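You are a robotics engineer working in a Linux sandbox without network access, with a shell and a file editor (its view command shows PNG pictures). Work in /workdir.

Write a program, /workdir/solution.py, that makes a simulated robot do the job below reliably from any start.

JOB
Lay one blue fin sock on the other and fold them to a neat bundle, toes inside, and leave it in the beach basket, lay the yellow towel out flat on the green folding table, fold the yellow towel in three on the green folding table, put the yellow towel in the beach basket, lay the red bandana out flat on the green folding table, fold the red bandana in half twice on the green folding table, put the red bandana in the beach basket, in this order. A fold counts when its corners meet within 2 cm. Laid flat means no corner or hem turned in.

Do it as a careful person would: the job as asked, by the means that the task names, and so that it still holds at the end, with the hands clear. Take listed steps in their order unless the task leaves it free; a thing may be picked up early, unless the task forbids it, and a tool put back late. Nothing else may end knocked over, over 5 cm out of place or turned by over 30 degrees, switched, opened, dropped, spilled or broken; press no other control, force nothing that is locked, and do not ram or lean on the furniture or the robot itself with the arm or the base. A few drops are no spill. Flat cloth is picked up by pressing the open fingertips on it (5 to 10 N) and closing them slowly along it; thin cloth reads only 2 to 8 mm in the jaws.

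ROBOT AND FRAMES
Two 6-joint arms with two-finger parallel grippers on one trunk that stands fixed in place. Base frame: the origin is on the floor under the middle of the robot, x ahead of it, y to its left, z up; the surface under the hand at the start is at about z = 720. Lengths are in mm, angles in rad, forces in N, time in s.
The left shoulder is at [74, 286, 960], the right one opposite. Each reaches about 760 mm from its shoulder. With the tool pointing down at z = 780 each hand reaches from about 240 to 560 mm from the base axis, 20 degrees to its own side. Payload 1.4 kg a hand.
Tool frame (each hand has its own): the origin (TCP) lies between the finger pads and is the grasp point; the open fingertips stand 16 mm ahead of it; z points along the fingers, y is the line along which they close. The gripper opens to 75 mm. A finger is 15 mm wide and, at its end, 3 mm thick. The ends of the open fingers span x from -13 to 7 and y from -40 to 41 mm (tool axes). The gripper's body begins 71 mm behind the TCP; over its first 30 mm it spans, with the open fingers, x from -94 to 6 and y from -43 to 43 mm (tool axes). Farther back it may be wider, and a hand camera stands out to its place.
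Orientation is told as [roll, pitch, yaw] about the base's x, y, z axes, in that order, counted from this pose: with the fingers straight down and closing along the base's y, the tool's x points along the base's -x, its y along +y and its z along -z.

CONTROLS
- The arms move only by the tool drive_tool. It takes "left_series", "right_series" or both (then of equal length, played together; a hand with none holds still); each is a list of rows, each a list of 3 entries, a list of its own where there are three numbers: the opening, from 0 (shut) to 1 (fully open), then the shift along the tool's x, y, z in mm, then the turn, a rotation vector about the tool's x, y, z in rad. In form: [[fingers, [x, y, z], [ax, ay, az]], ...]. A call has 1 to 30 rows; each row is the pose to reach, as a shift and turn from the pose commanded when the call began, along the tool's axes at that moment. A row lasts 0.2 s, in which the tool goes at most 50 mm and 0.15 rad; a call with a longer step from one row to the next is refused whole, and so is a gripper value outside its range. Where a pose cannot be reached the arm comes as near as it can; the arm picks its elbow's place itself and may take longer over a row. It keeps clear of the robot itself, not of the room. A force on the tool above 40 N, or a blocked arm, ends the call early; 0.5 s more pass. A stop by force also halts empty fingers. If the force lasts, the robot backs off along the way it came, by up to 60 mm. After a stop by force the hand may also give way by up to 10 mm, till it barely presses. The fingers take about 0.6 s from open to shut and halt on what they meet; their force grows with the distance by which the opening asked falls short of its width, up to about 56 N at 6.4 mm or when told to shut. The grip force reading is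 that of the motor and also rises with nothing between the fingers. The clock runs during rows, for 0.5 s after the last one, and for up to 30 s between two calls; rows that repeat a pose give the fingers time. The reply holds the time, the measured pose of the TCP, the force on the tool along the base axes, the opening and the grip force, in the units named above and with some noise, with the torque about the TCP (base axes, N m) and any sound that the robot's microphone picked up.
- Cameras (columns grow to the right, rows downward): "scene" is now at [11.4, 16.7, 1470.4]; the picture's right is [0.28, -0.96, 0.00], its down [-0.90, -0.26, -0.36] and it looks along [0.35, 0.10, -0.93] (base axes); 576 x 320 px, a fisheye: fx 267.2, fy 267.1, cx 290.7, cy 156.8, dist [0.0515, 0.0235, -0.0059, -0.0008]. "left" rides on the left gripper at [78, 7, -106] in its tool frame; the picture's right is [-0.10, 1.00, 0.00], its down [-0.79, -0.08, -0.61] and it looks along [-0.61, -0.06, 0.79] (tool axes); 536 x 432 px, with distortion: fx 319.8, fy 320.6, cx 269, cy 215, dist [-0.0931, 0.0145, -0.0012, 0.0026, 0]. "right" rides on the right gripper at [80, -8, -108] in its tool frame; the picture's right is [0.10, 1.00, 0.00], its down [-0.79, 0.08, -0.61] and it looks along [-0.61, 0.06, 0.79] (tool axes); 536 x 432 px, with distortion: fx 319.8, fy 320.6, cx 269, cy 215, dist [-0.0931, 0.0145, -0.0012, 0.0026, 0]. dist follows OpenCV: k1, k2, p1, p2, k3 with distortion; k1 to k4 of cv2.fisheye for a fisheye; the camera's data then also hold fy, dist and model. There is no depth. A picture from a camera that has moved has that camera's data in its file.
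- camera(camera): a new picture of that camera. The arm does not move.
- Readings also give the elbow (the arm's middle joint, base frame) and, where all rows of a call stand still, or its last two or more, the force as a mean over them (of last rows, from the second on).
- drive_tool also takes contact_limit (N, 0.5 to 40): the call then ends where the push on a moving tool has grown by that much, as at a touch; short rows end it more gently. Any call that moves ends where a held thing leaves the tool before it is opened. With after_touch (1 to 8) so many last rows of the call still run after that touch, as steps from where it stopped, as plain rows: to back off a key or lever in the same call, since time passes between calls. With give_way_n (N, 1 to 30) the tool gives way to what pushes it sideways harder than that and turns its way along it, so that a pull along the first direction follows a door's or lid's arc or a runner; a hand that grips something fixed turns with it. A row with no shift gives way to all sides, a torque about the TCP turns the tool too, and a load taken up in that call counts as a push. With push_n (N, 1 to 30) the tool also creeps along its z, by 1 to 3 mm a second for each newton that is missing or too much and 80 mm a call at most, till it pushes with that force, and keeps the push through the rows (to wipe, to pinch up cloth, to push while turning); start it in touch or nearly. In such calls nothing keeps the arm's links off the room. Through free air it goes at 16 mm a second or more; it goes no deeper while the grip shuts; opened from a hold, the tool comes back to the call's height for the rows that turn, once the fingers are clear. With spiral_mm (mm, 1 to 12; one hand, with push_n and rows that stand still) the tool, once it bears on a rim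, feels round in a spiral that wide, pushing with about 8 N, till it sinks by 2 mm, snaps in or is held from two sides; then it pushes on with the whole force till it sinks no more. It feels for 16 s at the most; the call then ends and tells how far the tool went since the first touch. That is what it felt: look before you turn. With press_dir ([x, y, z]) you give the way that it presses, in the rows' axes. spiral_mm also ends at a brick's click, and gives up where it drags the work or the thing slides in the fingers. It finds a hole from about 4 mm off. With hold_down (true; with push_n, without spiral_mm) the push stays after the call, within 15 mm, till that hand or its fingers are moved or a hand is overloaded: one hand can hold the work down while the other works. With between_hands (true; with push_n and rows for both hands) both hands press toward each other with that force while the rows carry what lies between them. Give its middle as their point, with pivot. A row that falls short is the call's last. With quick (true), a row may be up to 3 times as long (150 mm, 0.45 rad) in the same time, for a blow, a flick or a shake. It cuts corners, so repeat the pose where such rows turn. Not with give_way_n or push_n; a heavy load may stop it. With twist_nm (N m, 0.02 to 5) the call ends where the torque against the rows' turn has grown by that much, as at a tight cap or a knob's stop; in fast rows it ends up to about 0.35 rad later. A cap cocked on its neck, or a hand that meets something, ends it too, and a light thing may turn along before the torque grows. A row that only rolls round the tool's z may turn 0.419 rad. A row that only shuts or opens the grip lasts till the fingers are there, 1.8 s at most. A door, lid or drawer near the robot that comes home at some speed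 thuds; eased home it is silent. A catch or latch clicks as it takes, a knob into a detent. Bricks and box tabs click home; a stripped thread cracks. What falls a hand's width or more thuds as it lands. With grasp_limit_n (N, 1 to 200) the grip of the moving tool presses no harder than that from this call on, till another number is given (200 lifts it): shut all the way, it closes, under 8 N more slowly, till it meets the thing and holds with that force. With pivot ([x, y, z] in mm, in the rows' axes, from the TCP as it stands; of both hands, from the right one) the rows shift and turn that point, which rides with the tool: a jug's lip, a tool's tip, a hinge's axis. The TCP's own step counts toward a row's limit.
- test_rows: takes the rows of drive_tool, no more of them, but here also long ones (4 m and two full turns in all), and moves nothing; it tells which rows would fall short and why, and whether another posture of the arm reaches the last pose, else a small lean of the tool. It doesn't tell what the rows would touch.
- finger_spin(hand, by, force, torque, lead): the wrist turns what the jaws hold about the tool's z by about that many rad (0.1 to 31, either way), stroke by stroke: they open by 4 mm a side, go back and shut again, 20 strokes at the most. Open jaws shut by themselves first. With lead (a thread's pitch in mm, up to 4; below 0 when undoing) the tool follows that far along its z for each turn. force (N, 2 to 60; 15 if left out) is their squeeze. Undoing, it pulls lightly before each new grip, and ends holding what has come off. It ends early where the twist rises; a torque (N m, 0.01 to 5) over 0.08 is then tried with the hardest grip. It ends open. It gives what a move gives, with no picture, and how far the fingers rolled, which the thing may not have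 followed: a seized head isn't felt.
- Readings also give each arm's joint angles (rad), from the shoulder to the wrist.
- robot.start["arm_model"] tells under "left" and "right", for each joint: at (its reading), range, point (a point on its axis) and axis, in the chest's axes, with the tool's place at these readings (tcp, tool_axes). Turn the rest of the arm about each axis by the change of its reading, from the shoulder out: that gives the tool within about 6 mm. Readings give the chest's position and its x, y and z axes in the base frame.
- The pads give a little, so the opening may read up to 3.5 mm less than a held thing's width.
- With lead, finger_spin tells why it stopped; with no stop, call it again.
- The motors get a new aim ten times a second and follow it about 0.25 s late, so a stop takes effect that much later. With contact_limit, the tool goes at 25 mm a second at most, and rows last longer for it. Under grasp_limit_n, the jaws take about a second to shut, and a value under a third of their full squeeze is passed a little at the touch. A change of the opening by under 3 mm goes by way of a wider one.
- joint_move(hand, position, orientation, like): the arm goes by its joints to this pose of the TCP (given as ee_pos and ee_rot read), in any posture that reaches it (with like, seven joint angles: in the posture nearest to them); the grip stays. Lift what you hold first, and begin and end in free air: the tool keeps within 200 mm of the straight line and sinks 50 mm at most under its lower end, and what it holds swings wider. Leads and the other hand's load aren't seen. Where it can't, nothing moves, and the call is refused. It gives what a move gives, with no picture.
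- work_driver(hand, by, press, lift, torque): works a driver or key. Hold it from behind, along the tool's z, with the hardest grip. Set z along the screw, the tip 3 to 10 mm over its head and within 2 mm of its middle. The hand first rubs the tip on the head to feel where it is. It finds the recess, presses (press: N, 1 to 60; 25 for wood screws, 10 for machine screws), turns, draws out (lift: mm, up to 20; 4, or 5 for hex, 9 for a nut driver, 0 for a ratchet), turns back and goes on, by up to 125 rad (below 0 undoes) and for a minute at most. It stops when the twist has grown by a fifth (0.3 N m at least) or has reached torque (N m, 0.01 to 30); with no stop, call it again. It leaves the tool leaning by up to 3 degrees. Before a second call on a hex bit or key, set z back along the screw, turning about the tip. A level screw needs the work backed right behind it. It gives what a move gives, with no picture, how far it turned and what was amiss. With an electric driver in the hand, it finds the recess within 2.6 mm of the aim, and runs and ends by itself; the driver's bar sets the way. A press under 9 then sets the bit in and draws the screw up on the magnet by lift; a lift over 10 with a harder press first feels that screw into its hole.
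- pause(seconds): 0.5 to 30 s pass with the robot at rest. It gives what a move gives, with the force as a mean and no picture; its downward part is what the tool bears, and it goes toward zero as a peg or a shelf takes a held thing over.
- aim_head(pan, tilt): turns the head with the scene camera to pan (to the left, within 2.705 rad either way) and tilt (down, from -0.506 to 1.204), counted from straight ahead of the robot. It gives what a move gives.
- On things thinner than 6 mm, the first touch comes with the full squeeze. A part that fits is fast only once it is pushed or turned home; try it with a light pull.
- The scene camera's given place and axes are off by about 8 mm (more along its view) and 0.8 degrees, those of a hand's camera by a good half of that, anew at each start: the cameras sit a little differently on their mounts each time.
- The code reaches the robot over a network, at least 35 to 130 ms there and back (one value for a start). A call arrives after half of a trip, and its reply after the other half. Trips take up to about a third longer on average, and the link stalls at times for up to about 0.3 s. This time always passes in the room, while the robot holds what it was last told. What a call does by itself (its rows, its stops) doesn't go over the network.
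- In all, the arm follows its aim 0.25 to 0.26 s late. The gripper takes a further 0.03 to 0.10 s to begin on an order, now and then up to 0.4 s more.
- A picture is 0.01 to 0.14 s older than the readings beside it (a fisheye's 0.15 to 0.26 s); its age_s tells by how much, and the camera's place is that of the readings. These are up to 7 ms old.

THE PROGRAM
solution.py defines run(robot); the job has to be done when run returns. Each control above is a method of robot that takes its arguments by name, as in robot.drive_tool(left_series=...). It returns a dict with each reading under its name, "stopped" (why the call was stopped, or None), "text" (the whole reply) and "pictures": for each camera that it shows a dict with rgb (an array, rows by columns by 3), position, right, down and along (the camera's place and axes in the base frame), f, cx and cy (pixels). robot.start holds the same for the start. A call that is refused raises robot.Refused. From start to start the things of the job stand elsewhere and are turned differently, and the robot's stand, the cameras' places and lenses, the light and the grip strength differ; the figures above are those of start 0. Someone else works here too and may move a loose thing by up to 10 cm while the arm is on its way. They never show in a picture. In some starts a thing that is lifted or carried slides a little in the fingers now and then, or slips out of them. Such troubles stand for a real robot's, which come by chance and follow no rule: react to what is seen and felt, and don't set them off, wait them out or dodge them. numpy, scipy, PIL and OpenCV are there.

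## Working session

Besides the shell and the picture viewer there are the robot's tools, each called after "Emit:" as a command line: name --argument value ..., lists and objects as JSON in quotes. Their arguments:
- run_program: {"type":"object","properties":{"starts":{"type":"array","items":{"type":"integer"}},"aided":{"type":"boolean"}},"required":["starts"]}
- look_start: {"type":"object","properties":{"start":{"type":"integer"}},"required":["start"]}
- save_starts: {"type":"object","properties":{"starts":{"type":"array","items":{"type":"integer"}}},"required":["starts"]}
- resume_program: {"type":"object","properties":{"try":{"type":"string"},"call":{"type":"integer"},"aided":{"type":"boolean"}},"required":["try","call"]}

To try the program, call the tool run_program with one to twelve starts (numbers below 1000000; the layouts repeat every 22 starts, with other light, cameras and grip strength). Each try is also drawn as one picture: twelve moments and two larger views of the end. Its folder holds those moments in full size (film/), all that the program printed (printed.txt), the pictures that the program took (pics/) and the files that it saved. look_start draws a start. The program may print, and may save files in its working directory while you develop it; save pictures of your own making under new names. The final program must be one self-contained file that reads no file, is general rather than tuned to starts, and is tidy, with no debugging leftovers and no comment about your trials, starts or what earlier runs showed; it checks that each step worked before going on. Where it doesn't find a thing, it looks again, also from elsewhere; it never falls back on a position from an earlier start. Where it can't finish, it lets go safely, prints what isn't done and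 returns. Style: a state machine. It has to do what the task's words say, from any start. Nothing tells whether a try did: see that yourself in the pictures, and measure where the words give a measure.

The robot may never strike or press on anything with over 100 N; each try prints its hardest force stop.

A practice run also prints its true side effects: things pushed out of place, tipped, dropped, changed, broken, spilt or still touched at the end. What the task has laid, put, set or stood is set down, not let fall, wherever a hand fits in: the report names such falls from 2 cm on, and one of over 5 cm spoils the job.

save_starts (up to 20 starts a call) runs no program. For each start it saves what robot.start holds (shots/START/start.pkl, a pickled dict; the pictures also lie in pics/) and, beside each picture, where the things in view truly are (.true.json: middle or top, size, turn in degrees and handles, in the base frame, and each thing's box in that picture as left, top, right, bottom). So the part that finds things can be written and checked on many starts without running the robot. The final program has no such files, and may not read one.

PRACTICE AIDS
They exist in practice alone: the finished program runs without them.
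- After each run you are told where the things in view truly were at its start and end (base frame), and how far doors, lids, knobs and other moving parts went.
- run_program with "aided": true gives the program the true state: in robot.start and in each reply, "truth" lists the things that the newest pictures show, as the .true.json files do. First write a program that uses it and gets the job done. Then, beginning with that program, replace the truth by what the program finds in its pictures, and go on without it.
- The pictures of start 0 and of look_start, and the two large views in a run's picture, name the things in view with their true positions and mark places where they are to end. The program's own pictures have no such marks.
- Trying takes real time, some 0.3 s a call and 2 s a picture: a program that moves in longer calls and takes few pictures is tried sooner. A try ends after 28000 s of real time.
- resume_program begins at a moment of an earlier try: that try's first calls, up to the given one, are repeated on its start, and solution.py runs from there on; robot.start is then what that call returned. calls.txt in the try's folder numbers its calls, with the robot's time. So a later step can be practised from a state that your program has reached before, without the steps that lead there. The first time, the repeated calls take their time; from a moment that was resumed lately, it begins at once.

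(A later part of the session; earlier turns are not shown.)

```bash
cd /workdir && cat src/f_bench.py
```

```text
# ---------------------------------------------------------------- the table and what the hands do on it

TRAVEL_HEIGHT = 150.0
PINCH_FORCE = 6.0
SLIDE_FORCE = 4.0
STROKE_FORCE = 1.5
SLIDE_STRETCH = 8.0
# Up to this x the arms may hide the basket from the head.
ARMS_SHADE = 270.0


def run_through(flags, index):
    """The first and last index of the longest run of true flags that comes near index."""
    labels, count = ndimage.label(flags)
    runs = [np.nonzero(labels == i + 1)[0] for i in range(count)]
    runs = [run for run in runs if run[0] - 30 < index < run[-1] + 30 and len(run) > 100]
    if not runs:
        raise Setback("the green table is not in view")
    return max(runs, key=len)[[0, -1]]


def find_table(chart, basket):
    """The table's top, as far as it is seen, up to the basket's outer side."""
    green = chart.mask("green")
    cloths = grown(chart.mask("blue") | chart.mask("yellow") | chart.mask("red"), 3)
    share = green.astype(float) / np.maximum((chart.seen & ~cloths | green)[abs(chart.grid[:, 0, 1]) < 400].sum(0), 60)
    xs, ys = chart.grid[0, :, 0], chart.grid[:, 0, 1]
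    near, far = run_through(share[abs(ys) < 400].sum(0) > 0.3, np.searchsorted(xs, 400))
    side = np.sign(basket.centre[1])
    covered = (green | (basket.inside(chart.grid) > -25))[:, near:far].mean(1) > 0.15
    right, left = run_through(covered & (side * ys < (side * basket.corners()[:, 1]).max()), np.searchsorted(ys, 0))
    low, high = np.array([xs[near], ys[right]]), np.array([xs[far], ys[left]])
    return Rect((low + high) / 2, 0.0, high - low)


def rim_lines(chart, least=-1.0):
    """How much each cell of a chart looks like a piece of the basket's thin rim, which is at least so teal."""
    r, g, b = cv2.GaussianBlur(chart.image, (0, 0), 1).transpose(2, 0, 1)
    teal = np.maximum((b - r) / (r + g + b + 0.3), least) * chart.seen
    ridges = np.clip(cv2.morphologyEx(teal, cv2.MORPH_TOPHAT, disc(12 / chart.step)), 0, 0.15)
    return cv2.GaussianBlur(ridges, (0, 0), 4 / chart.step) * shrunk(chart.seen, 3)


def find_basket(chart):
    """The basket's rim round its weave, on a chart drawn at the rim's height."""
    rim = rim_lines(chart)
    weave = shrunk(grown(chart.mask("tan"), 1), 1)
    parts = pieces(grown(shrunk(weave, 20 / chart.step), 20 / chart.step), 45000 / chart.step**2)
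    guesses = [Rect.around(chart.grid[part]) for part in parts]
    fits = [fitted_rim(chart, rim, guess) for guess in guesses if guess.size.max() < 600]
    strength, basket = max(fits, key=lambda fit: fit[0], default=(0.0, None))
    note("rim", [round(f[0], 3) for f in fits])  # dbg
    if strength < 0.08:
        raise Setback("the basket is not in view")
    return basket


def fitted_rim(chart, rim, guess):
    """Moves each side of a guessed rectangle onto the strongest line beside it."""
    best = (-1.0, None)
    shifts = np.arange(-20, 36, 2.0)
    for angle in guess.angle + np.radians(np.arange(-4, 4.1, 0.5)):
        axes = Rect(guess.centre, angle, guess.size).axes
        total, sides = 0.0, np.zeros((2, 2))
        for i, j in itertools.product(range(2), range(2)):
            offsets = (2 * j - 1) * (guess.size[i] / 2 + shifts)
            along = np.linspace(-0.4, 0.4, 60)[:, None] * guess.size[1 - i] * axes[1 - i]
            strength = chart.at(rim, guess.centre + offsets[:, None, None] * axes[i] + along).mean(1)
            total, sides[i, j] = total + strength.max(), offsets[strength.argmax()]
        if total > best[0]:
            best = total, Rect(guess.centre + sides.mean(1) @ axes, angle, sides[:, 1] - sides[:, 0])
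    return best


def matched_rim(charts, basket):
    """The basket moved to where its rim shows on these charts, if that is clearly elsewhere."""
    rim = np.float32(np.max([rim_lines(chart, 0.0) * ~grown(chart.mask("blue"), 2) for chart in charts], axis=0))
    chart, best = charts[0], (-1.0, basket)
    rim *= chart.grid[..., 0] > ARMS_SHADE
    reach = int(np.linalg.norm(basket.size) / 2 / chart.step) + 2
    for angle in basket.angle + np.radians(np.arange(-24, 24.1, 1.0)):
        stamp = np.zeros((2 * reach + 1,) * 2, np.float32)
        cv2.polylines(stamp, [np.int32(np.round(Rect((0, 0), angle, basket.size).corners() / chart.step + reach))], True, 1)
        _, score, _, cell = cv2.minMaxLoc(cv2.matchTemplate(rim, stamp / stamp.sum(), cv2.TM_CCORR))
        if score > best[0]:
            best = score, Rect(chart.low + chart.step * (np.array(cell) + reach), angle, basket.size)
    before = cv2.dilate(rim, disc(9 / chart.step))[abs(basket.inside(chart.grid)) < chart.step / 2].mean()
    note("basket", before * 100, best[0] * 100, best[1].centre - basket.centre, best[1].angle - basket.angle)  # dbg
    return best[1] if best[0] > max(0.015, 1.12 * before) else basket


class Bench:
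    """The table, the basket, and the basic handgrips."""

    RIM_HEIGHT = 40.0

    def __init__(self, rig):
        self.rig = rig
        self.table = None
        self.basket = None

    @property
    def near(self):
        """The x from which on things lie on the table and in view."""
        return max(self.table.corners()[0][0], 200.0)

    @property
    def middle(self):
        """The y of the middle of the working space."""
        return self.midway(275.0)

    @property
    def basket_hand(self):
        return "left" if self.basket.centre[1] > 0 else "right"

    def midway(self, room):
        """The y nearest to between the arms that leaves so much room toward the table's end and the basket."""
        right, left = self.table.corners()[[0, 2], 1]
        if self.basket_hand == "right":
            right = self.basket.corners()[:, 1].max()
        else:
            left = self.basket.corners()[:, 1].min()
        return float(np.clip(0.0, right + room, left - room))

    def by_basket(self, ahead, aside):
        """The place so far from the basket's middle, ahead and away from the robot's middle."""
        return self.basket.centre + np.array([ahead, aside * SIDE[self.basket_hand]]) @ self.basket.axes

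    def over_rim(self, hand, pose):
        """The pose, raised as far as is needed to keep the gripper's body off the basket's rim."""
        if pose is None:
            raise Setback("the basket is out of reach")
        balls = pose_balls(hand, pose)[1:len(TOOL_BALLS)]
        beside = abs(self.basket.inside(balls[:, :2]))
        lows = balls[:, 2] - np.sqrt(np.maximum((balls[:, 3] + 6)**2 - beside**2, 0))
        lowest_point = lows[beside < balls[:, 3] + 6].min(initial=math.inf)
        return altered(pose, rise=max(0.0, TABLE_Z + self.RIM_HEIGHT - lowest_point))

    # -- getting about

    def travel(self, goals, clearance=TRAVEL_HEIGHT):
        """Takes empty hands to these poses, over everything that lies on the table and clear of each other."""
        starts = {hand: self.rig.pose(hand) for hand in HANDS}
        for paths in plan_travel(starts, {**starts, **goals}, clearance):
            self.rig.move(paths, speed=420.0, turn_rate=1.3, quick=True)

    def roomy(self, hand, pose):
        """Whether the arm keeps to the room over the table, or to the robot's own width."""
        reach = 560.0 if self.table is None else max(560.0, (SIDE[hand] * self.table.corners()[:, 1]).max() + 25)
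        balls = pose_balls(hand, pose)
        return (SIDE[hand] * balls[:, 1] + np.minimum(balls[:, 3], 54)).max() < reach

    def parking(self, hand, bearing):
        """The arm drawn in, and swung outward by up to this angle."""
        poses = [stance(hand, ARM_BASE[hand] + 270 * direction(angle * SIDE[hand]), 215, gap=50)
                 for angle in np.arange(bearing, 0.25, -0.1)]
        return next((pose for pose in poses if self.roomy(hand, pose)), poses[-1])

    def park(self, hands=HANDS, wide=False):
        """Swings the arms out of the head camera's view of the table's middle."""
        self.travel({hand: self.parking(hand, 1.2 if wide else 0.55) for hand in hands})
        for hand in hands:
            self.rig.anchor(hand)

    # -- looking

    def overview(self, pan=0.0, height=3.0):
        low, _, high, _ = self.table.corners(margin=30)
        return Chart(self.rig.look_from_head(pan), low, high, 2.0, height)

    def survey(self):
        """Finds the table and the basket, looking past the arms stretched ahead and then swung out."""
        self.travel({hand: stance(hand, (530, 145 * SIDE[hand]), 175, gap=50) for hand in HANDS})
        views = [self.rig.look_from_head(pan) for pan in (0.6, -0.6)]
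        self.park(wide=True)
        views.append(self.rig.look_from_head())
        level, at_rim = ([Chart(view, (120, -1150), (1050, 1150), 3.0, height) for view in views]
                         for height in (0.0, self.RIM_HEIGHT))
        for charts in (level, at_rim):
            for other in charts[1:]:
                charts[0].seen = shrunk(charts[0].seen, 8) | charts[0].seen & ~other.seen
                charts[0].complete_with(other)
        self.basket = find_basket(at_rim[0])
        self.table = find_table(level[0], self.basket)
        note("table", self.table.centre, self.table.size, "basket", self.basket.centre, self.basket.size, self.basket.angle)  # dbg
        show("survey", at_rim[0], [self.basket.corners(), self.table.corners()])  # dbg

    def track_basket(self):
        """Looks where the basket stands now, from the head and from the hand beside it, and returns these views."""
        hand, centre = self.basket_hand, self.basket.centre
        views = [self.rig.look_from_head(0.6 * SIDE[hand]), self.rig.look_from_hand(hand)]
        self.basket = matched_rim([Chart(view, centre - 375, centre + 375, 3.0, self.RIM_HEIGHT) for view in views], self.basket)
        return views

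    def look_into_basket(self, colour, ahead):
        """The patches of this colour in and round the basket, as seen from above the place so far ahead of its middle."""
        hand, centre, place = self.basket_hand, self.basket.centre, self.by_basket(ahead, 0)
        poses = (self.viewpoint(hand, place + back * unit(ARM_BASE[hand] - place), height)
                 for back in sorted(range(-100, 300, 20), key=abs) for height in (340.0, 300.0, 260.0))
        self.travel({hand: self.over_rim(hand, next((pose for pose in poses if pose is not None), None))})
        wide, chart = (Chart(view, centre - 330, centre + 330, 2.0, 18.0) for view in self.track_basket())
        chart.complete_with(wide)
        return chart.patches(colour, 2000, self.off_weave(chart) & (self.table.inside(chart.grid) > -10))

    def off_weave(self, chart):
        """The cells of a chart that show something else than the basket's weave, which may pass for yellow."""
        return chart.seen & ~(chart.mask("weave") & (self.basket.inside(chart.grid) > -50))

    def on_table(self, chart):
        """The cells of a chart that show the table's top rather than the basket or the floor."""
        rim = self.basket.corners(margin=6)
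        lean = 1 + self.RIM_HEIGHT / 700
        shadow = cv2.convexHull(np.vstack([rim, rim * lean]).astype(np.float32))[:, 0]
        return (self.table.inside(chart.grid) > -8) & ~chart.polygon(shadow) & chart.seen

    def close_look(self, hand, xy, radius=150.0, height=3.0):
        return Chart(self.rig.look_from_hand(hand), xy - radius, xy + radius, 1.0, height)

    def viewpoint(self, hand, target, height=200.0, twist=0.0):
        """A pose from which the hand's camera sees the target clear of the fingers."""
        yaw = outward(hand, target) + twist
        for tilt in np.arange(-0.25, 1.0, 0.05):
            camera = tool_axes([0, 0, 0, 0.0, tilt, 0.0, 0]) @ [75.0, 0.0, -123.0]
            back = (height + camera[2]) * math.tan(tilt + 0.36) + camera[0]
            pose = stance(hand, target - back * direction(yaw), height, yaw, tilt, JAW, max_tilt=tilt, min_tilt=tilt)
            if pose is not None:
                return pose
        return None

    def calibrate(self):
        """Matches the hands to the head camera, by the socks' outlines and light touches on the table."""
        rig = self.rig
        self.park(wide=True)
        rig.mounts["scene"] = np.zeros(6)
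        scene = rig.look_from_head()
        chart = Chart(scene, *self.table.corners()[[0, 2]], 2.0, Calibration.LEVEL - TABLE_Z)
        socks = chart.patches("blue", 8000, self.on_table(chart))
        if not socks:
            raise Setback("the socks are not in view")
        calibration = Calibration(scene, socks)
        middle = np.mean([sock.centre for sock in socks], axis=0)
        bare = chart.grid[chart.depth(grown(chart.mask("green"), 2) & self.on_table(chart)) > 60][::7]
        for hand in HANDS:
            arm = rig.arms[hand]
            shots = [(middle, 260, 0.0), (middle, 230, -0.8), (middle, 230, 0.8), (middle - [70, 0], 130, 0.0),
                     (middle + [90, 0], 150, 0.4 * SIDE[hand]), (middle, 190, -0.3 * SIDE[hand]), (middle, 330, 0.0)]
            poses = [self.viewpoint(hand, *shot) for shot in shots]
            for pose in [pose for pose in poses if pose is not None][:5]:
                self.travel({hand: pose}, clearance=130)
                calibration.add_picture(arm, rig.snapshot(hand), "blue")
            for wish, tilt in (((280, 130 * SIDE[hand]), 0.0), ((570, 130 * SIDE[hand]), 0.45)):
                spots = (stance(hand, xy, 25, tilt=tilt, max_tilt=PINCH_TILT, gap=10)
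                         for xy in bare[np.argsort(dist(bare, wish))][:300])
                pose = next((pose for pose in spots if pose is not None), None)
                if pose is not None:
                    self.travel({hand: pose})
                    if self.touch(hand, pose):
                        calibration.add_touch(arm)
            self.park([hand])
        if calibration.solve() > 3.0:
            raise Setback("the cameras do not agree on where the socks lie")
        calibration.apply(rig)

    def set_up(self):
        self.survey()
        self.calibrate()
        self.survey()
        return DONE

    def touch(self, hand, pose):
        """Lowers the fingertips until the table holds them up."""
        for height in (-5, -12, -19, -26):
            self.rig.move({hand: altered(pose, height=height)}, speed=60)
            level = self.rig.arms[hand].tip()[2]
            if level - (TABLE_Z + height) > 9:
                return True
        return False

    # -- gripping

    def clear_of_plate(self, hand, pose):
        """A pinch's pose, tilted a little if the arm would else have to roll a finger off the table to spare its plate."""
        def crowding(trial):
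            return max(0.0, 9 - plate_gap(hand, self.rig.arms[hand].joints_for(pressing(hand, trial, PINCH_FORCE))))

        trials = [pose + change * np.eye(len(pose))[TILT] for change in (0.0, 0.1, -0.1, 0.2, -0.2)]
        return min((trial for trial in trials if abs(trial[TILT]) < PINCH_TILT + 0.1), key=crowding)

    def settle(self, goals, speed=120.0, tolerance=1.5):
        """Moves to these poses and takes out the sideways error that the joints' friction leaves."""
        self.rig.move({hand: [altered(goal, rise=25), goal] for hand, goal in goals.items()}, speed)
        errors = {hand: goal[:2] - self.rig.arms[hand].tip()[:2] for hand, goal in goals.items()}
        return {hand: altered(goal, goal[:2] + np.clip(errors[hand], -8, 8) * (dist(errors[hand], 0) > tolerance))
                for hand, goal in goals.items()}

    def press(self, poses, thickness, force):
        """Presses the fingertips on the cloth under these poses; tells by how much each had to sink till the force was felt."""
        arms, sinks = self.rig.arms, dict.fromkeys(poses, 0.0)
        poses = self.settle({hand: altered(pose, height=thickness + 10) for hand, pose in poses.items()})
        poses = {hand: altered(pose, height=thickness / 2) for hand, pose in poses.items()}
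        aims = {hand: pressing(hand, pose, force) for hand, pose in poses.items()}
        try:
            self.rig.move({hand: [poses[hand], aims[hand]] for hand in poses}, speed=55)
        except Bumped:
            self.rig.move(aims, speed=25)
        for _ in range(3):
            lacks = {hand: min(force + 1 - arms[hand].force[Z], 5.0) for hand in poses if arms[hand].force[Z] < force - 1.5}
            if lacks:
                note("  lacks", lacks, level=2)  # dbg
                sinks.update({hand: sinks[hand] + lack for hand, lack in lacks.items()})
                self.rig.move({hand: altered(aims[hand], rise=-sinks[hand]) for hand in lacks}, speed=25)
        return sinks

    def slide(self, paths, thickness):
        """Presses the fingertips on the cloth and takes it along these paths, keeping it taut between two hands."""
        if len(paths) == 2:
            paths = {hand: [altered(pose, pose[:2] + stretch * unit(pose[:2] - other[:2])) for pose, other, stretch
                            in zip(path, paths[OTHER[hand]], np.linspace(0, SLIDE_STRETCH, len(path)))]
                     for hand, path in paths.items()}
        self.travel({hand: altered(path[0], height=HOVER) for hand, path in paths.items()})
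        sinks = self.press({hand: path[0] for hand, path in paths.items()}, thickness, SLIDE_FORCE)
        self.rig.move({hand: [altered(pressing(hand, pose, SLIDE_FORCE), rise=-sink)
                              for pose, sink in zip(path, np.linspace(sinks[hand], sinks[hand] / 2, len(path)))]
                       for hand, path in paths.items()}, speed=80)
        self.rig.move({hand: [path[-1], altered(path[-1], height=HOVER)] for hand, path in paths.items()}, speed=130)

    def stroke(self, hand, path, rest, thickness):
        """Strokes the cloth lightly along this path, while the other hand holds it down in the pose rest."""
        self.travel({hand: altered(path[0], height=HOVER), OTHER[hand]: altered(rest, height=HOVER)}, clearance=90)
        self.rig.move({hand: altered(path[0], rise=20), OTHER[hand]: altered(rest, height=thickness + 10)}, speed=120)
        self.rig.move({OTHER[hand]: [rest, pressing(OTHER[hand], rest, PINCH_FORCE)],
                       hand: [altered(path[0], rise=10), path[0]] + [pressing(hand, pose, STROKE_FORCE) for pose in path]}, speed=60)
        self.rig.move({hand: [altered(path[-1], height=height) for height in (25, HOVER)],
                       OTHER[hand]: [rest, altered(rest, height=HOVER)]}, speed=120)

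    def pinch(self, poses, thickness, shifts, squeeze):
        """Presses the open fingertips on the cloth under these poses and closes them slowly along it."""
        rig = self.rig
        self.press(poses, thickness, PINCH_FORCE)
        note("pinch", {h: (rig.arms[h].tip().round(), rig.arms[h].force, round(rig.pose(h)[Z] - TABLE_Z)) for h in poses}, level=2)  # dbg
        try:
            rig.play({hand: [altered(rig.pose(hand), rig.pose(hand)[:2] + (1 - share) * shifts[hand], gap=share * pose[GAP])
                             for share in (0.72, 0.45, 0.2, 0.0)] for hand, pose in poses.items()}, squeeze=squeeze)
            if squeeze < FULL_SQUEEZE:
                rig.play({hand: [rig.pose(hand)] * 4 for hand in poses}, squeeze=squeeze)
        except Setback:
            rig.play({hand: [altered(rig.pose(hand), gap=0.0)] for hand in poses})
        note("  width", {h: rig.arms[h].width for h in poses}, level=2)  # dbg

    def release(self, hands, gap=30.0):
        """Opens the hands and lifts them off."""
        opened = {hand: altered(self.rig.pose(hand), gap=min(JAW, self.rig.arms[hand].width + gap)) for hand in hands}
        self.rig.move(opened, speed=70)
        self.rig.move({hand: altered(pose, rise=45) for hand, pose in opened.items()}, speed=120)

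    def smooth_out(self, ways, sweep=38.0):
        """Lets go with the inner fingers keeping still, and strokes the pinched cloth outward these ways."""
        arms = self.rig.arms
        stroke = [{hand: altered(arms[hand].pose, gap=arms[hand].width + 22) for hand in ways}]
        for out in np.linspace(0, sweep, 5):
            places = {hand: np.maximum(pose[:2] + (pose[GAP] / 2 + out) * ways[hand], [PLATE_FRONT + 62, -math.inf])
                      for hand, pose in stroke[0].items()}
            try:
                poses = {hand: arms[hand].leaned_into_reach(altered(pose, places[hand])) for hand, pose in stroke[0].items()}
            except Setback:
                break
            if len(poses) == 2 and arms_gap(poses) < min(ARMS_APART, arms_gap(stroke[0])) - 5:
                break
            stroke.append(poses)
        first, last = ({hand: altered(pose, rise=pose[GAP] / 2 * abs(math.sin(pose[ROLL]))) for hand, pose in poses.items()}
                       for poses in (stroke[:2][-1], stroke[-1]))
        self.rig.move(first, speed=60)
        self.rig.move(last, speed=70)
        self.rig.move({hand: [altered(last[hand], rise=25), altered(first[hand], rise=45, gap=JAW)] for hand in ways}, speed=130)

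    def part_arms(self):
        """Swings the arms a little away from each other if they have come close."""
        poses = {hand: self.rig.pose(hand) for hand in HANDS}
        if arms_gap(poses) < ARMS_APART + 10:
            for hand, pose in poses.items():
                pose[:2] = ARM_BASE[hand] + turned(pose[:2] - ARM_BASE[hand], 0.15 * SIDE[hand])
                pose[Z:TILT] += 15, 0.15 * SIDE[hand]
            self.rig.move(poses, speed=100)

    def let_go(self):
        """Lays down whatever the hands hold, on the table or in the basket below them, and opens them."""
        rig, paths = self.rig, {}
        shut = [hand for hand in HANDS if rig.pose(hand)[GAP] < 1]
        for hand in shut:
            pose = rig.pose(hand)
            height = pose[Z] - TABLE_Z
            if height < 200 and self.basket.inside(pose[:2]) > -40:
                paths[hand] = [altered(pose, height=min(height, self.RIM_HEIGHT + 10))]
            elif height > 30:
                y = np.clip(pose[Y], self.middle - 200, self.middle + 200) if height > 200 else pose[Y]
                x = np.clip(pose[X] - 0.4 * height, min(pose[X], 290), 600)
                paths[hand] = [poise(hand, (pose[X], y), height, pose[YAW], lean_of(pose)),
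                               poise(hand, (x, y), 20, pose[YAW], lean_of(pose) * (height < 150))]
        try:
            if any(rig.arms[hand].holds() for hand in paths):
                rig.move(paths, speed=180)
        finally:
            self.part_arms()
            if shut:
                self.release(shut)
```

```bash
cd /workdir && cat src/g_cloth.py src/h_socks.py src/j_socks.py
```

```text
# ---------------------------------------------------------------- towel and bandana: seeing

class Crease:
    """One fold of a cloth.

    It runs turned by so much from the fold before, and is made toward this heading, the cloth's middle lying at x.
    The cloth lies in so many layers before, and has this size along and across afterward.
    The play is by how much a side may then fall short, and exceed that size along and across.
    """

    def __init__(self, turn, toward, x, layers, size, play):
        self.turn, self.toward, self.x, self.layers, self.size, self.play = turn, toward, x, layers, size, play


class Fabric:
    """A kind of cloth: its colour, thickness and size, how deep a pinch must go at a corner, and its folds."""

    def __init__(self, name, colour, thickness, sides, bite, creases=()):
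        self.name, self.colour, self.thickness, self.sides, self.bite = name, colour, thickness, sides, bite
        self.creases = creases


SOCKS = Fabric("sock", "blue", 5.0, (85.0, 390.0), 40.0)
TOWEL = Fabric("towel", "yellow", 5.0, (295.0, 497.0), 38.0,
               (Crease(math.pi, math.pi, 490.0, 1, (170.0, 300.0), (-22, 13, 18)),))
BANDANA = Fabric("bandana", "red", 2.0, (416.0, 416.0), 33.0,
                 (Crease(0.0, 0.0, 478.0, 1, (210.0, 418.0), (-20, 5.5, 10)),
                  Crease(math.pi / 2, math.pi, 436.0, 2, (210.0, 210.0), (-15, 5, 5))))


class Quad:
    """A flat or folded cloth as a four-sided shape, told along that one of its axes which lies nearest to a hint.

    Its corners run counter-clockwise from the back right one, and are fitted to the straight sides that meet there.
    """

    def __init__(self, patch, hint, bite=0.0):
        box = Rect.around(patch.outline)
        self.patch, self.way = patch, max([*box.axes, *-box.axes], key=lambda axis: axis @ hint)
        points = np.roll(box.corners(), -np.argmin(box.corners() @ (self.way + perp(self.way))), 0)
        self.corners = [HemCorner(points[i], unit([points[i - 1] - points[i], points[i - 3] - points[i]]), bite) for i in range(4)]
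        for corner in self.corners:
            point = corner.sighted([patch])
            corner.point = (corner.point if point is None else point) + 4 * corner.inward
        self.points = np.array([corner.point for corner in self.corners])
        self.sides = dist(self.points, np.roll(self.points, -1, 0))

    def excess(self, size):
        """By how much each side is longer than in a rectangle of this size, along and across."""
        return self.sides - np.tile(size, 2)

    def matches(self, crease):
        """Whether the shape is what this fold leaves if it is neat."""
        excess = self.excess(crease.size)
        return (crease.play[0] < excess.min() and excess[::2].max() < crease.play[1] and excess[1::2].max() < crease.play[2]
                and self.nicks().max() < 24 and self.dent() < 19)

    def nicks(self):
        """How far the cloth stays back from each corner."""
        return np.array([((self.patch.outline - corner.point) @ corner.inward).min() for corner in self.corners])

    def dent(self):
        """How far the sides sink in between the corners."""
        ring = self.patch.outline[self.patch.real & (dist(self.patch.outline[:, None], self.points).min(1) > 45)]
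        inward = perp(unit(np.roll(self.points, -1, 0) - self.points))
        return ((ring[:, None] - self.points) * inward).sum(-1).min(1).max(initial=0.0)


def paleness(image):
    return image.min(-1) / (image.max(-1) + 0.05)


def border_line(patch):
    """The places where the bandana's thin white border shows, its flowers left out."""
    pale, inner = paleness(patch.chart.image), shrunk(patch.mask, 2)
    flowers = grown(shrunk(ndimage.binary_fill_holes((pale > np.median(pale[inner]) + 0.3) & inner), 2), 8)
    lines = (cv2.morphologyEx(pale, cv2.MORPH_TOPHAT, disc(3)) > 0.13) & inner & ~flowers
    return patch.chart.grid[functools.reduce(np.logical_or, pieces(lines, 4), np.zeros_like(lines))]


class Hold:
    """A place on a cloth's outline to pick it up by, and how much it is worth: most at a corner of its own."""

    def __init__(self, index, spot, worth):
        self.index, self.spot, self.point, self.worth = index, spot, spot.point, worth


class Sheet:
    """A cloth as it lies: which parts of its outline are its own hems and corners rather than folds."""

    def __init__(self, patch, fabric):
        self.patch, self.fabric, self.pale = patch, fabric, paleness(patch.chart.image)
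        hems = self.beside_border() if fabric is BANDANA else self.square_to_stripes()
        self.hems = ndimage.uniform_filter1d(hems, 7, mode="wrap")
        self.tree = cKDTree(patch.outline)
        self.corners = [(corner, self.freedom(corner)) for corner in patch.corners()]

    def inside(self, layer, depths):
        """A layer's values at these depths inside each point of the outline."""
        patch = self.patch
        normals = unit(ndimage.gaussian_filter1d(patch.normals, 3, axis=0, mode="wrap"))
        cells = patch.chart.cells(patch.outline[:, None] - normals[:, None] * np.asarray(depths)[:, None])
        return ndimage.map_coordinates(layer, [cells[..., 1], cells[..., 0]], order=1)

    def beside_border(self):
        pale = self.inside(self.pale, np.arange(5.0, 33.0))
        ridge = (pale[:, 7:-7] - np.maximum(pale[:, :-14], pale[:, 14:])).max(1)
        return np.clip((ndimage.uniform_filter1d(ridge, 7, mode="wrap") - 0.05) / 0.1, 0, 1)

    def square_to_stripes(self):
        patch, step = self.patch, self.patch.chart.step
        rows, cols = np.gradient(cv2.GaussianBlur(self.pale, (0, 0), 2 / step), step)
        slope = (cols + 1j * rows) * shrunk(patch.mask, 9 / step)
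        grain = slope**4 / (abs(slope)**2 + 1e-9)
        real, imag, power = (self.inside(cv2.GaussianBlur(np.float32(layer), (0, 0), 22 / step), [25.0])[:, 0]
                             for layer in (grain.real, grain.imag, abs(grain)))
        normals = unit(ndimage.gaussian_filter1d(patch.normals, 4, axis=0, mode="wrap")) @ [1, 1j]
        agreement = ((real + 1j * imag) / normals**4).real / (power + 1e-5)
        return np.clip((agreement - 0.35) / 0.4, 0, 1)

    def freedom(self, corner):
        """How sure it is that this is one of the cloth's own corners, lying free."""
        index = self.tree.query(corner.point)[1]
        legs = [self.hems[(index + way * np.arange(10, 26)) % len(self.hems)].mean() for way in (1, -1)]
        return float(corner.squareness()**0.4 * (0.1 + 0.9 * min(legs))**0.7 * (0.2 + 0.8 * max(legs)))

    def holds(self):
        patch, bite = self.patch, self.fabric.bite
        found = [Hold(self.tree.query(corner.point)[1], Spot(corner.point, corner.inward, bite, pointed=True), 0.2 + freedom)
                 for corner, freedom in self.corners]
        bend = (np.roll(patch.normals, 8, 0) * np.roll(patch.normals, -8, 0)).sum(1)
        for i in range(0, len(patch.outline), 8):
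            if patch.real[i] and bend[i] > 0.75 and all(dist(c.point, patch.outline[i]) > 30 for c, _ in self.corners):
                inward = -patch.normals.take(range(i - 5, i + 6), 0, mode="wrap").mean(0)
                found.append(Hold(i, Spot(patch.outline[i], inward, bite - 3), 0.1 + 0.35 * self.hems[i]))
        return found

    def hem_between(self, first, second):
        """How sure it is that one and the same hem runs between two places of the outline."""
        ring, count = self.patch.outline, len(self.hems)
        if (second - first) % count > count / 2:
            first, second = second, first
        run = np.arange(first, first + (second - first) % count + 1) % count
        detour = len(run) * Patch.SPACING / dist(ring[first], ring[second])
        return self.hems[run[8:-8]].mean()**2 * np.clip((1.16 - detour) / 0.1, 0, 1)

    def landed_free(self, x, length):
        """Whether two free corners, and a hem between them, lie further than this length from x."""
        ends = [self.tree.query(corner.point)[1] for corner, freedom in self.corners
                if freedom > 0.5 and abs(corner.point[0] - x) > length]
        return any(self.hem_between(*pair) > 0.3 for pair in itertools.combinations(ends, 2)
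                   if dist(*self.patch.outline[list(pair)]) > 170)

    def openness(self):
        return self.patch.area / math.prod(self.fabric.sides)

    def promise(self, a, b):
        """How open the cloth is likely to hang from these two holds."""
        span, short, long = dist(a.point, b.point), *self.fabric.sides
        if span < 170:
            return 0.0
        hem = self.hem_between(a.index, b.index)
        reach = np.clip((span / short - 0.35) / 0.5, 0, 1) * min(span / long, 1.0)**(0.7 * (1 - hem))
        return a.worth * b.worth * reach * (0.5 if span > 1.06 * long else 0.7 + 2.5 * hem)

    def quad(self):
        """The cloth's shape, told along its longer axis and away from the robot."""
        box = Rect.around(self.patch.outline)
        axis = box.axes[int(box.size[1] > box.size[0] + 80)]
        return Quad(self.patch, axis * math.copysign(1.0, axis[0]), self.fabric.bite)

    def flaws(self):
        """By how many mm the cloth's sides, and its corners, fail to lie as in a full rectangle."""
        quad = self.quad()
        note("FLAT", quad.excess(self.fabric.sides[::-1]).round(), quad.nicks().round(), quad.dent(), true_state(self.fabric.colour, quad.points))  # dbg
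        ends = self.tree.query(quad.points)[1]
        tucked = self.fabric is BANDANA and min(map(self.hem_between, ends, np.roll(ends, 1))) < 0.25
        note("  hems", np.array(list(map(self.hem_between, ends, np.roll(ends, 1)))))  # dbg
        return max(abs(quad.excess(self.fabric.sides[::-1])).max() - 14, quad.dent() - 11) + 20 * tucked, quad.nicks().max() - 11
# ---------------------------------------------------------------- socks: seeing

class Sock:
    """A flat sock: its outline, and two straight limbs that meet at the heel."""

    def __init__(self, patch):
        self.outline, self.centre, self.area = patch.outline, patch.centre, patch.area
        cells = patch.chart.grid[patch.mask]
        axis = np.linalg.eigh(np.cov(cells.T))[1][:, 1]
        run = (cells - patch.centre) @ axis
        limbs = []
        for share in (run / run.max(), run / run.min()):
            way = axis * np.sign(share @ run)
            limb = cells[share > 0.1]
            for _ in range(3):
                back = (limb @ way).max() - limb @ way
                inner, outer = limb[(back > 90) & (back < 135)].mean(0), limb[(back > 15) & (back < 60)].mean(0)
                way = unit(outer - inner)
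            back = (limb @ way).max() - limb @ way
            limbs.append(((back < 22).sum(), outer + way * ((limb - outer) @ way).max(), way))
        (_, self.toe, self.foot), (_, self.cuff, self.leg) = sorted(limbs, key=lambda limb: limb[0])
        self.ankle = cells[abs(run) < 12].mean(0)
        self.length = dist(self.toe, self.ankle) + dist(self.cuff, self.ankle)

    @staticmethod
    def shown_by(patch):
        """Whether a patch is long and narrow like one flat sock."""
        length = Rect.around(patch.outline).size.max()
        return length > 300 and 50 < patch.area / length < 100

    def moved(self, centre, turn=0.0):
        sock = copy.copy(self)
        for name in ("outline", "centre", "toe", "ankle", "cuff"):
            setattr(sock, name, centre + turned(getattr(self, name) - self.centre, turn))
        sock.foot, sock.leg = turned(self.foot, turn), turned(self.leg, turn)
        return sock

    def matched(self, chart, gain):
        """This sock moved to where the cells under it add up to the greatest gain."""
        reach, best = int(0.3 * self.length / chart.step), (-math.inf, None)
        gain = np.pad(np.float32(gain)[::2, ::2], reach, constant_values=-0.5)
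        for turn in np.radians(np.arange(-60, 60.1, 2.0)):
            stamp = np.zeros((2 * reach + 1,) * 2, np.float32)
            cv2.fillPoly(stamp, [np.int32(np.round(turned(self.outline - self.centre, turn) / (2 * chart.step) + reach))], 1)
            _, score, _, cell = cv2.minMaxLoc(cv2.matchTemplate(gain, stamp, cv2.TM_CCORR))
            if score > best[0]:
                best = score, self.moved(chart.low + 2 * chart.step * np.array(cell), turn)
        return best[1]

    def pair(self, chart, mask):
        """The two socks of this shape that together best fill the mask, whether they lie apart or overlap."""
        gain = np.where(mask, 1.0, -1.0 * chart.seen)
        socks = [self.matched(chart, gain)]
        for _ in range(3):
            socks = [socks[-1], self.matched(chart, np.where(mask & chart.polygon(socks[-1].outline), 0.05, gain))]
        return socks

    def point(self, share):
        """The point of the middle line at this share of the way from toe to cuff."""
        marks = [0.0, dist(self.toe, self.ankle) / self.length, 1.0]
        return np.array([np.interp(share, marks, c) for c in np.transpose([self.toe, self.ankle, self.cuff])])

    def ends(self):
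        """The spots at the toe and at the cuff."""
        return Spot(self.toe, -self.foot, 46.0, slack=0.6), Spot(self.cuff, -self.leg, 42.0, slack=0.6)
# ---------------------------------------------------------------- socks: handling

# The ways of a hand that carries a sock's end, and that folds it over: share of the stroke, and height.
FOLD_ARC = ((0.12, 30), (0.35, 55), (0.6, 55), (0.85, 28), (1.0, 8))
CARRY_ARC = ((0.0, 0.4), (0.25, 1.0), (0.8, 1.0), (1.0, 0.5), (1.0, 0.0))
# Where the socks go: so far ahead of the basket's middle, and aside from it.
NOOK = (128.0, -66.0)


def end_among(cells, like):
    """The tip of the strip of cloth that covers these cells about where that spot lies."""
    close = cells[dist(cells, like.point) < dist(cells, like.point).min() + 70]
    tip = close[close @ like.inward < (close @ like.inward).min() + 35].mean(0)
    inward = unit(unit(cells[dist(cells, tip) < 90].mean(0) - tip) + like.inward)
    return Spot(tip + ((close - tip) @ inward).min() * inward, inward, like.depth, like.slack)


class SockHandler(Handler):
    """Pairs and folds the socks and puts them away."""

    def __init__(self, bench):
        super().__init__(bench, SOCKS)
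        self.lower = None

    def lone_sock(self, mask):
        """One whole sock out of the mask, parted from the other where they merely touch."""
        chart = self.chart
        for waist in np.array([1, 12, 22, 30]) / chart.step:
            patches = [Patch(chart, grown(core, 1.2 * waist) & mask) for core in pieces(shrunk(mask, waist), 2000 / chart.step**2)]
            single = [patch for patch in patches if Sock.shown_by(patch)]
            if single:
                return Sock(max(single, key=lambda patch: patch.real.mean()))
        raise Setback("no sock lies flat by itself")

    def look(self):
        """Finds the sock that is to lie below, and tells those ends of the other that do not lie on it yet."""
        patches = self.find()
        chart, mask = self.chart, np.any([patch.mask for patch in patches], axis=0)
        self.lower = self.lower or self.lone_sock(mask)
        upper, self.lower = sorted(self.lower.pair(chart, mask), key=lambda sock: sock.centre @ (self.lower.foot + self.lower.leg))
        beside = shrunk(mask & ~chart.polygon(self.lower.outline), 11 / chart.step)
        cells, astray = chart.grid[grown(beside, 11 / chart.step)], {}
        for index, end in enumerate(upper.ends()):
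            if (dist(cells, end.point) < 75).sum() * chart.step**2 > 1000:
                astray[index] = end_among(cells, end)
        show("socks", chart, [upper.outline, self.lower.outline], [[s.point for s in astray.values()], [s.point + 40 * s.inward for s in astray.values()]], "blue")  # dbg
        note("SOCKS", [round(p.area) for p in patches], dist(upper.toe, self.lower.toe), dist(upper.cuff, self.lower.cuff), list(astray))  # dbg
        return astray

    def awkwardness(self, shift):
        """How hard it is to get at both ends of the lower sock once it is shifted so."""
        spots = [spot.shifted(shift) for spot in self.lower.ends()]
        grips = [one_hand_grip(spot) if spot.point[0] > self.bench.near + 20 else None for spot in spots]
        return sum(100.0 if grip is None else grip.cost + max(0.0, 260 - grip.spot.point[0]) / 100
                   for grip in grips) + 0.6 * shift.any()

    def carry_end(self, spot, goal, height):
        """Takes a sock by the end at this spot, so high over the table, to lie as the goal does."""
        turn, plans = wrap(heading(goal.inward) - heading(spot.inward)), []
        for hand in HANDS:
            for cost, pose in spot.options(hand):
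                start, end = spot.point + spot.depth * spot.inward, goal.point + (spot.depth - 6) * goal.inward
                path = [poise(hand, start + share * (end - start) + 0.35 * up**2 * (height - 15) * goal.inward, 14 + up * height,
                              pose[YAW] + share * turn, lean_of(pose)) for share, up in CARRY_ARC]
                if all(step is not None for step in path):
                    strain = max(abs(path[-1][YAW] - pose[YAW] - turn), dist(lean_of(path[-1]), 0))
                    plans.append((Grip(hand, spot, pose, cost + strain), path))
        if not plans:
            raise Setback("the socks lie out of reach")
        grip, path = min(plans, key=lambda plan: plan[0].cost)
        self.take({grip.hand: grip}, 1.0)
        self.rig.move({grip.hand: path}, speed=130)
        self.check_held([grip.hand])
        self.bench.smooth_out({grip.hand: -goal.inward}, sweep=25)

    def stack(self):
        """Draws the lower sock into reach if need be, else lays the other's cuff on its cuff, else toe on toe."""
        astray = self.look()
        if not astray:
            return DONE
        cuff = self.lower.ends()[1]
        shift = min((run * unit(cuff.point - self.lower.centre) for run in range(0, 240, 30)), key=self.awkwardness)
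        if shift.any() and len(astray) == 2:
            self.carry_end(cuff, cuff.shifted(shift), 0.0)
        else:
            self.carry_end(astray[max(astray)], self.lower.ends()[max(astray)], 120.0)
        return AGAIN

    def turn_over(self, spot, target, level):
        """Folds the end at this spot over, so that its tip comes to lie at the target, on cloth this high."""
        way = unit(target - spot.point)
        turn = 2 * wrap(heading(way) - heading(spot.inward))
        onward = turned(spot.inward, turn)
        grip = one_hand_grip(spot)
        if grip is None:
            raise Setback("the socks lie out of reach")
        hand = grip.hand
        self.take({hand: grip}, 0.7, dip=0.07)
        pose = self.rig.pose(hand)
        stroke = target - (spot.depth - 10) * onward - pose[:2]
        self.rig.move({hand: [poise(hand, pose[:2] + share * stroke, level + rise, pose[YAW] + share * turn,
                                    (1 - share) * lean_of(pose)) for share, rise in FOLD_ARC]}, speed=110)
        self.check_held([hand])
        self.bench.smooth_out({hand: onward}, sweep=20)
        shots(self.rig, [hand])  # dbg

    def fold(self, index):
        """Folds one more toe (index 0) or cuff (1) over the pair's middle third, if one still sticks out."""
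        patch, end = self.find()[0], self.lower.ends()[index]
        share, level = ((0.64, 16.0), (0.33, 22.0))[index]
        target, cells = self.lower.point(share), patch.cells()
        out = cells[dist(cells, end.point) < dist(cells, target) - 100]
        show("sockfold", self.chart, [self.lower.outline], [[target], out[::40]], "blue"); note("SOCKFOLD", index, patch.area, len(out) * 4, Rect.around(patch.outline).size.round(), true_local("blue", patch.centre, self.lower.leg))  # dbg
        if len(out) * self.chart.step**2 < 1200:
            return DONE
        self.turn_over(end_among(out, end), target, level)
        return AGAIN

    def stow(self):
        """Grips the bundle and sets it down in the basket."""
        bench, rig, hand = self.bench, self.rig, self.bench.basket_hand
        patch, axis = self.find()[0], unit(self.lower.point(0.67) - self.lower.point(0.33))
        grip = one_hand_grip(Bulk(patch.centre, axis, 0.8), [hand])
        if grip is None:
            raise Setback("the socks lie out of reach")
        self.take({hand: grip}, pad=8.0)
        held = rig.pose(hand)
        rig.move({hand: [poise(hand, place, 170, held[YAW]) for place in (held[:2], bench.by_basket(*NOOK))]}, speed=150)
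        bench.track_basket()
        place, offset = bench.by_basket(*NOOK), held[:2] - patch.centre
        rig.move({hand: [bench.over_rim(hand, poise(hand, place + share * offset, height, held[YAW]))
                         for share, height in ((-1.0, 130), (0.0, 70), (1.0, 18))]}, speed=110)
        self.check_held([hand])
        bench.release([hand], gap=45)
        return DONE

    def check_stowed(self):
        bench = self.bench
        patches = bench.look_into_basket(self.fabric.colour, NOOK[0] / 2)
        if patches: show("insock", patches[0].chart, [bench.basket.corners(), patches[0].outline], [], "blue"); note("IN", patches[0].area, Rect.around(patches[0].outline).size.round(), true_local("blue", bench.basket.centre, bench.basket.axes[0]))  # dbg
        return DONE if patches and (bench.basket.inside(patches[0].cells()) > -15).mean() > 0.8 else UNDONE
```

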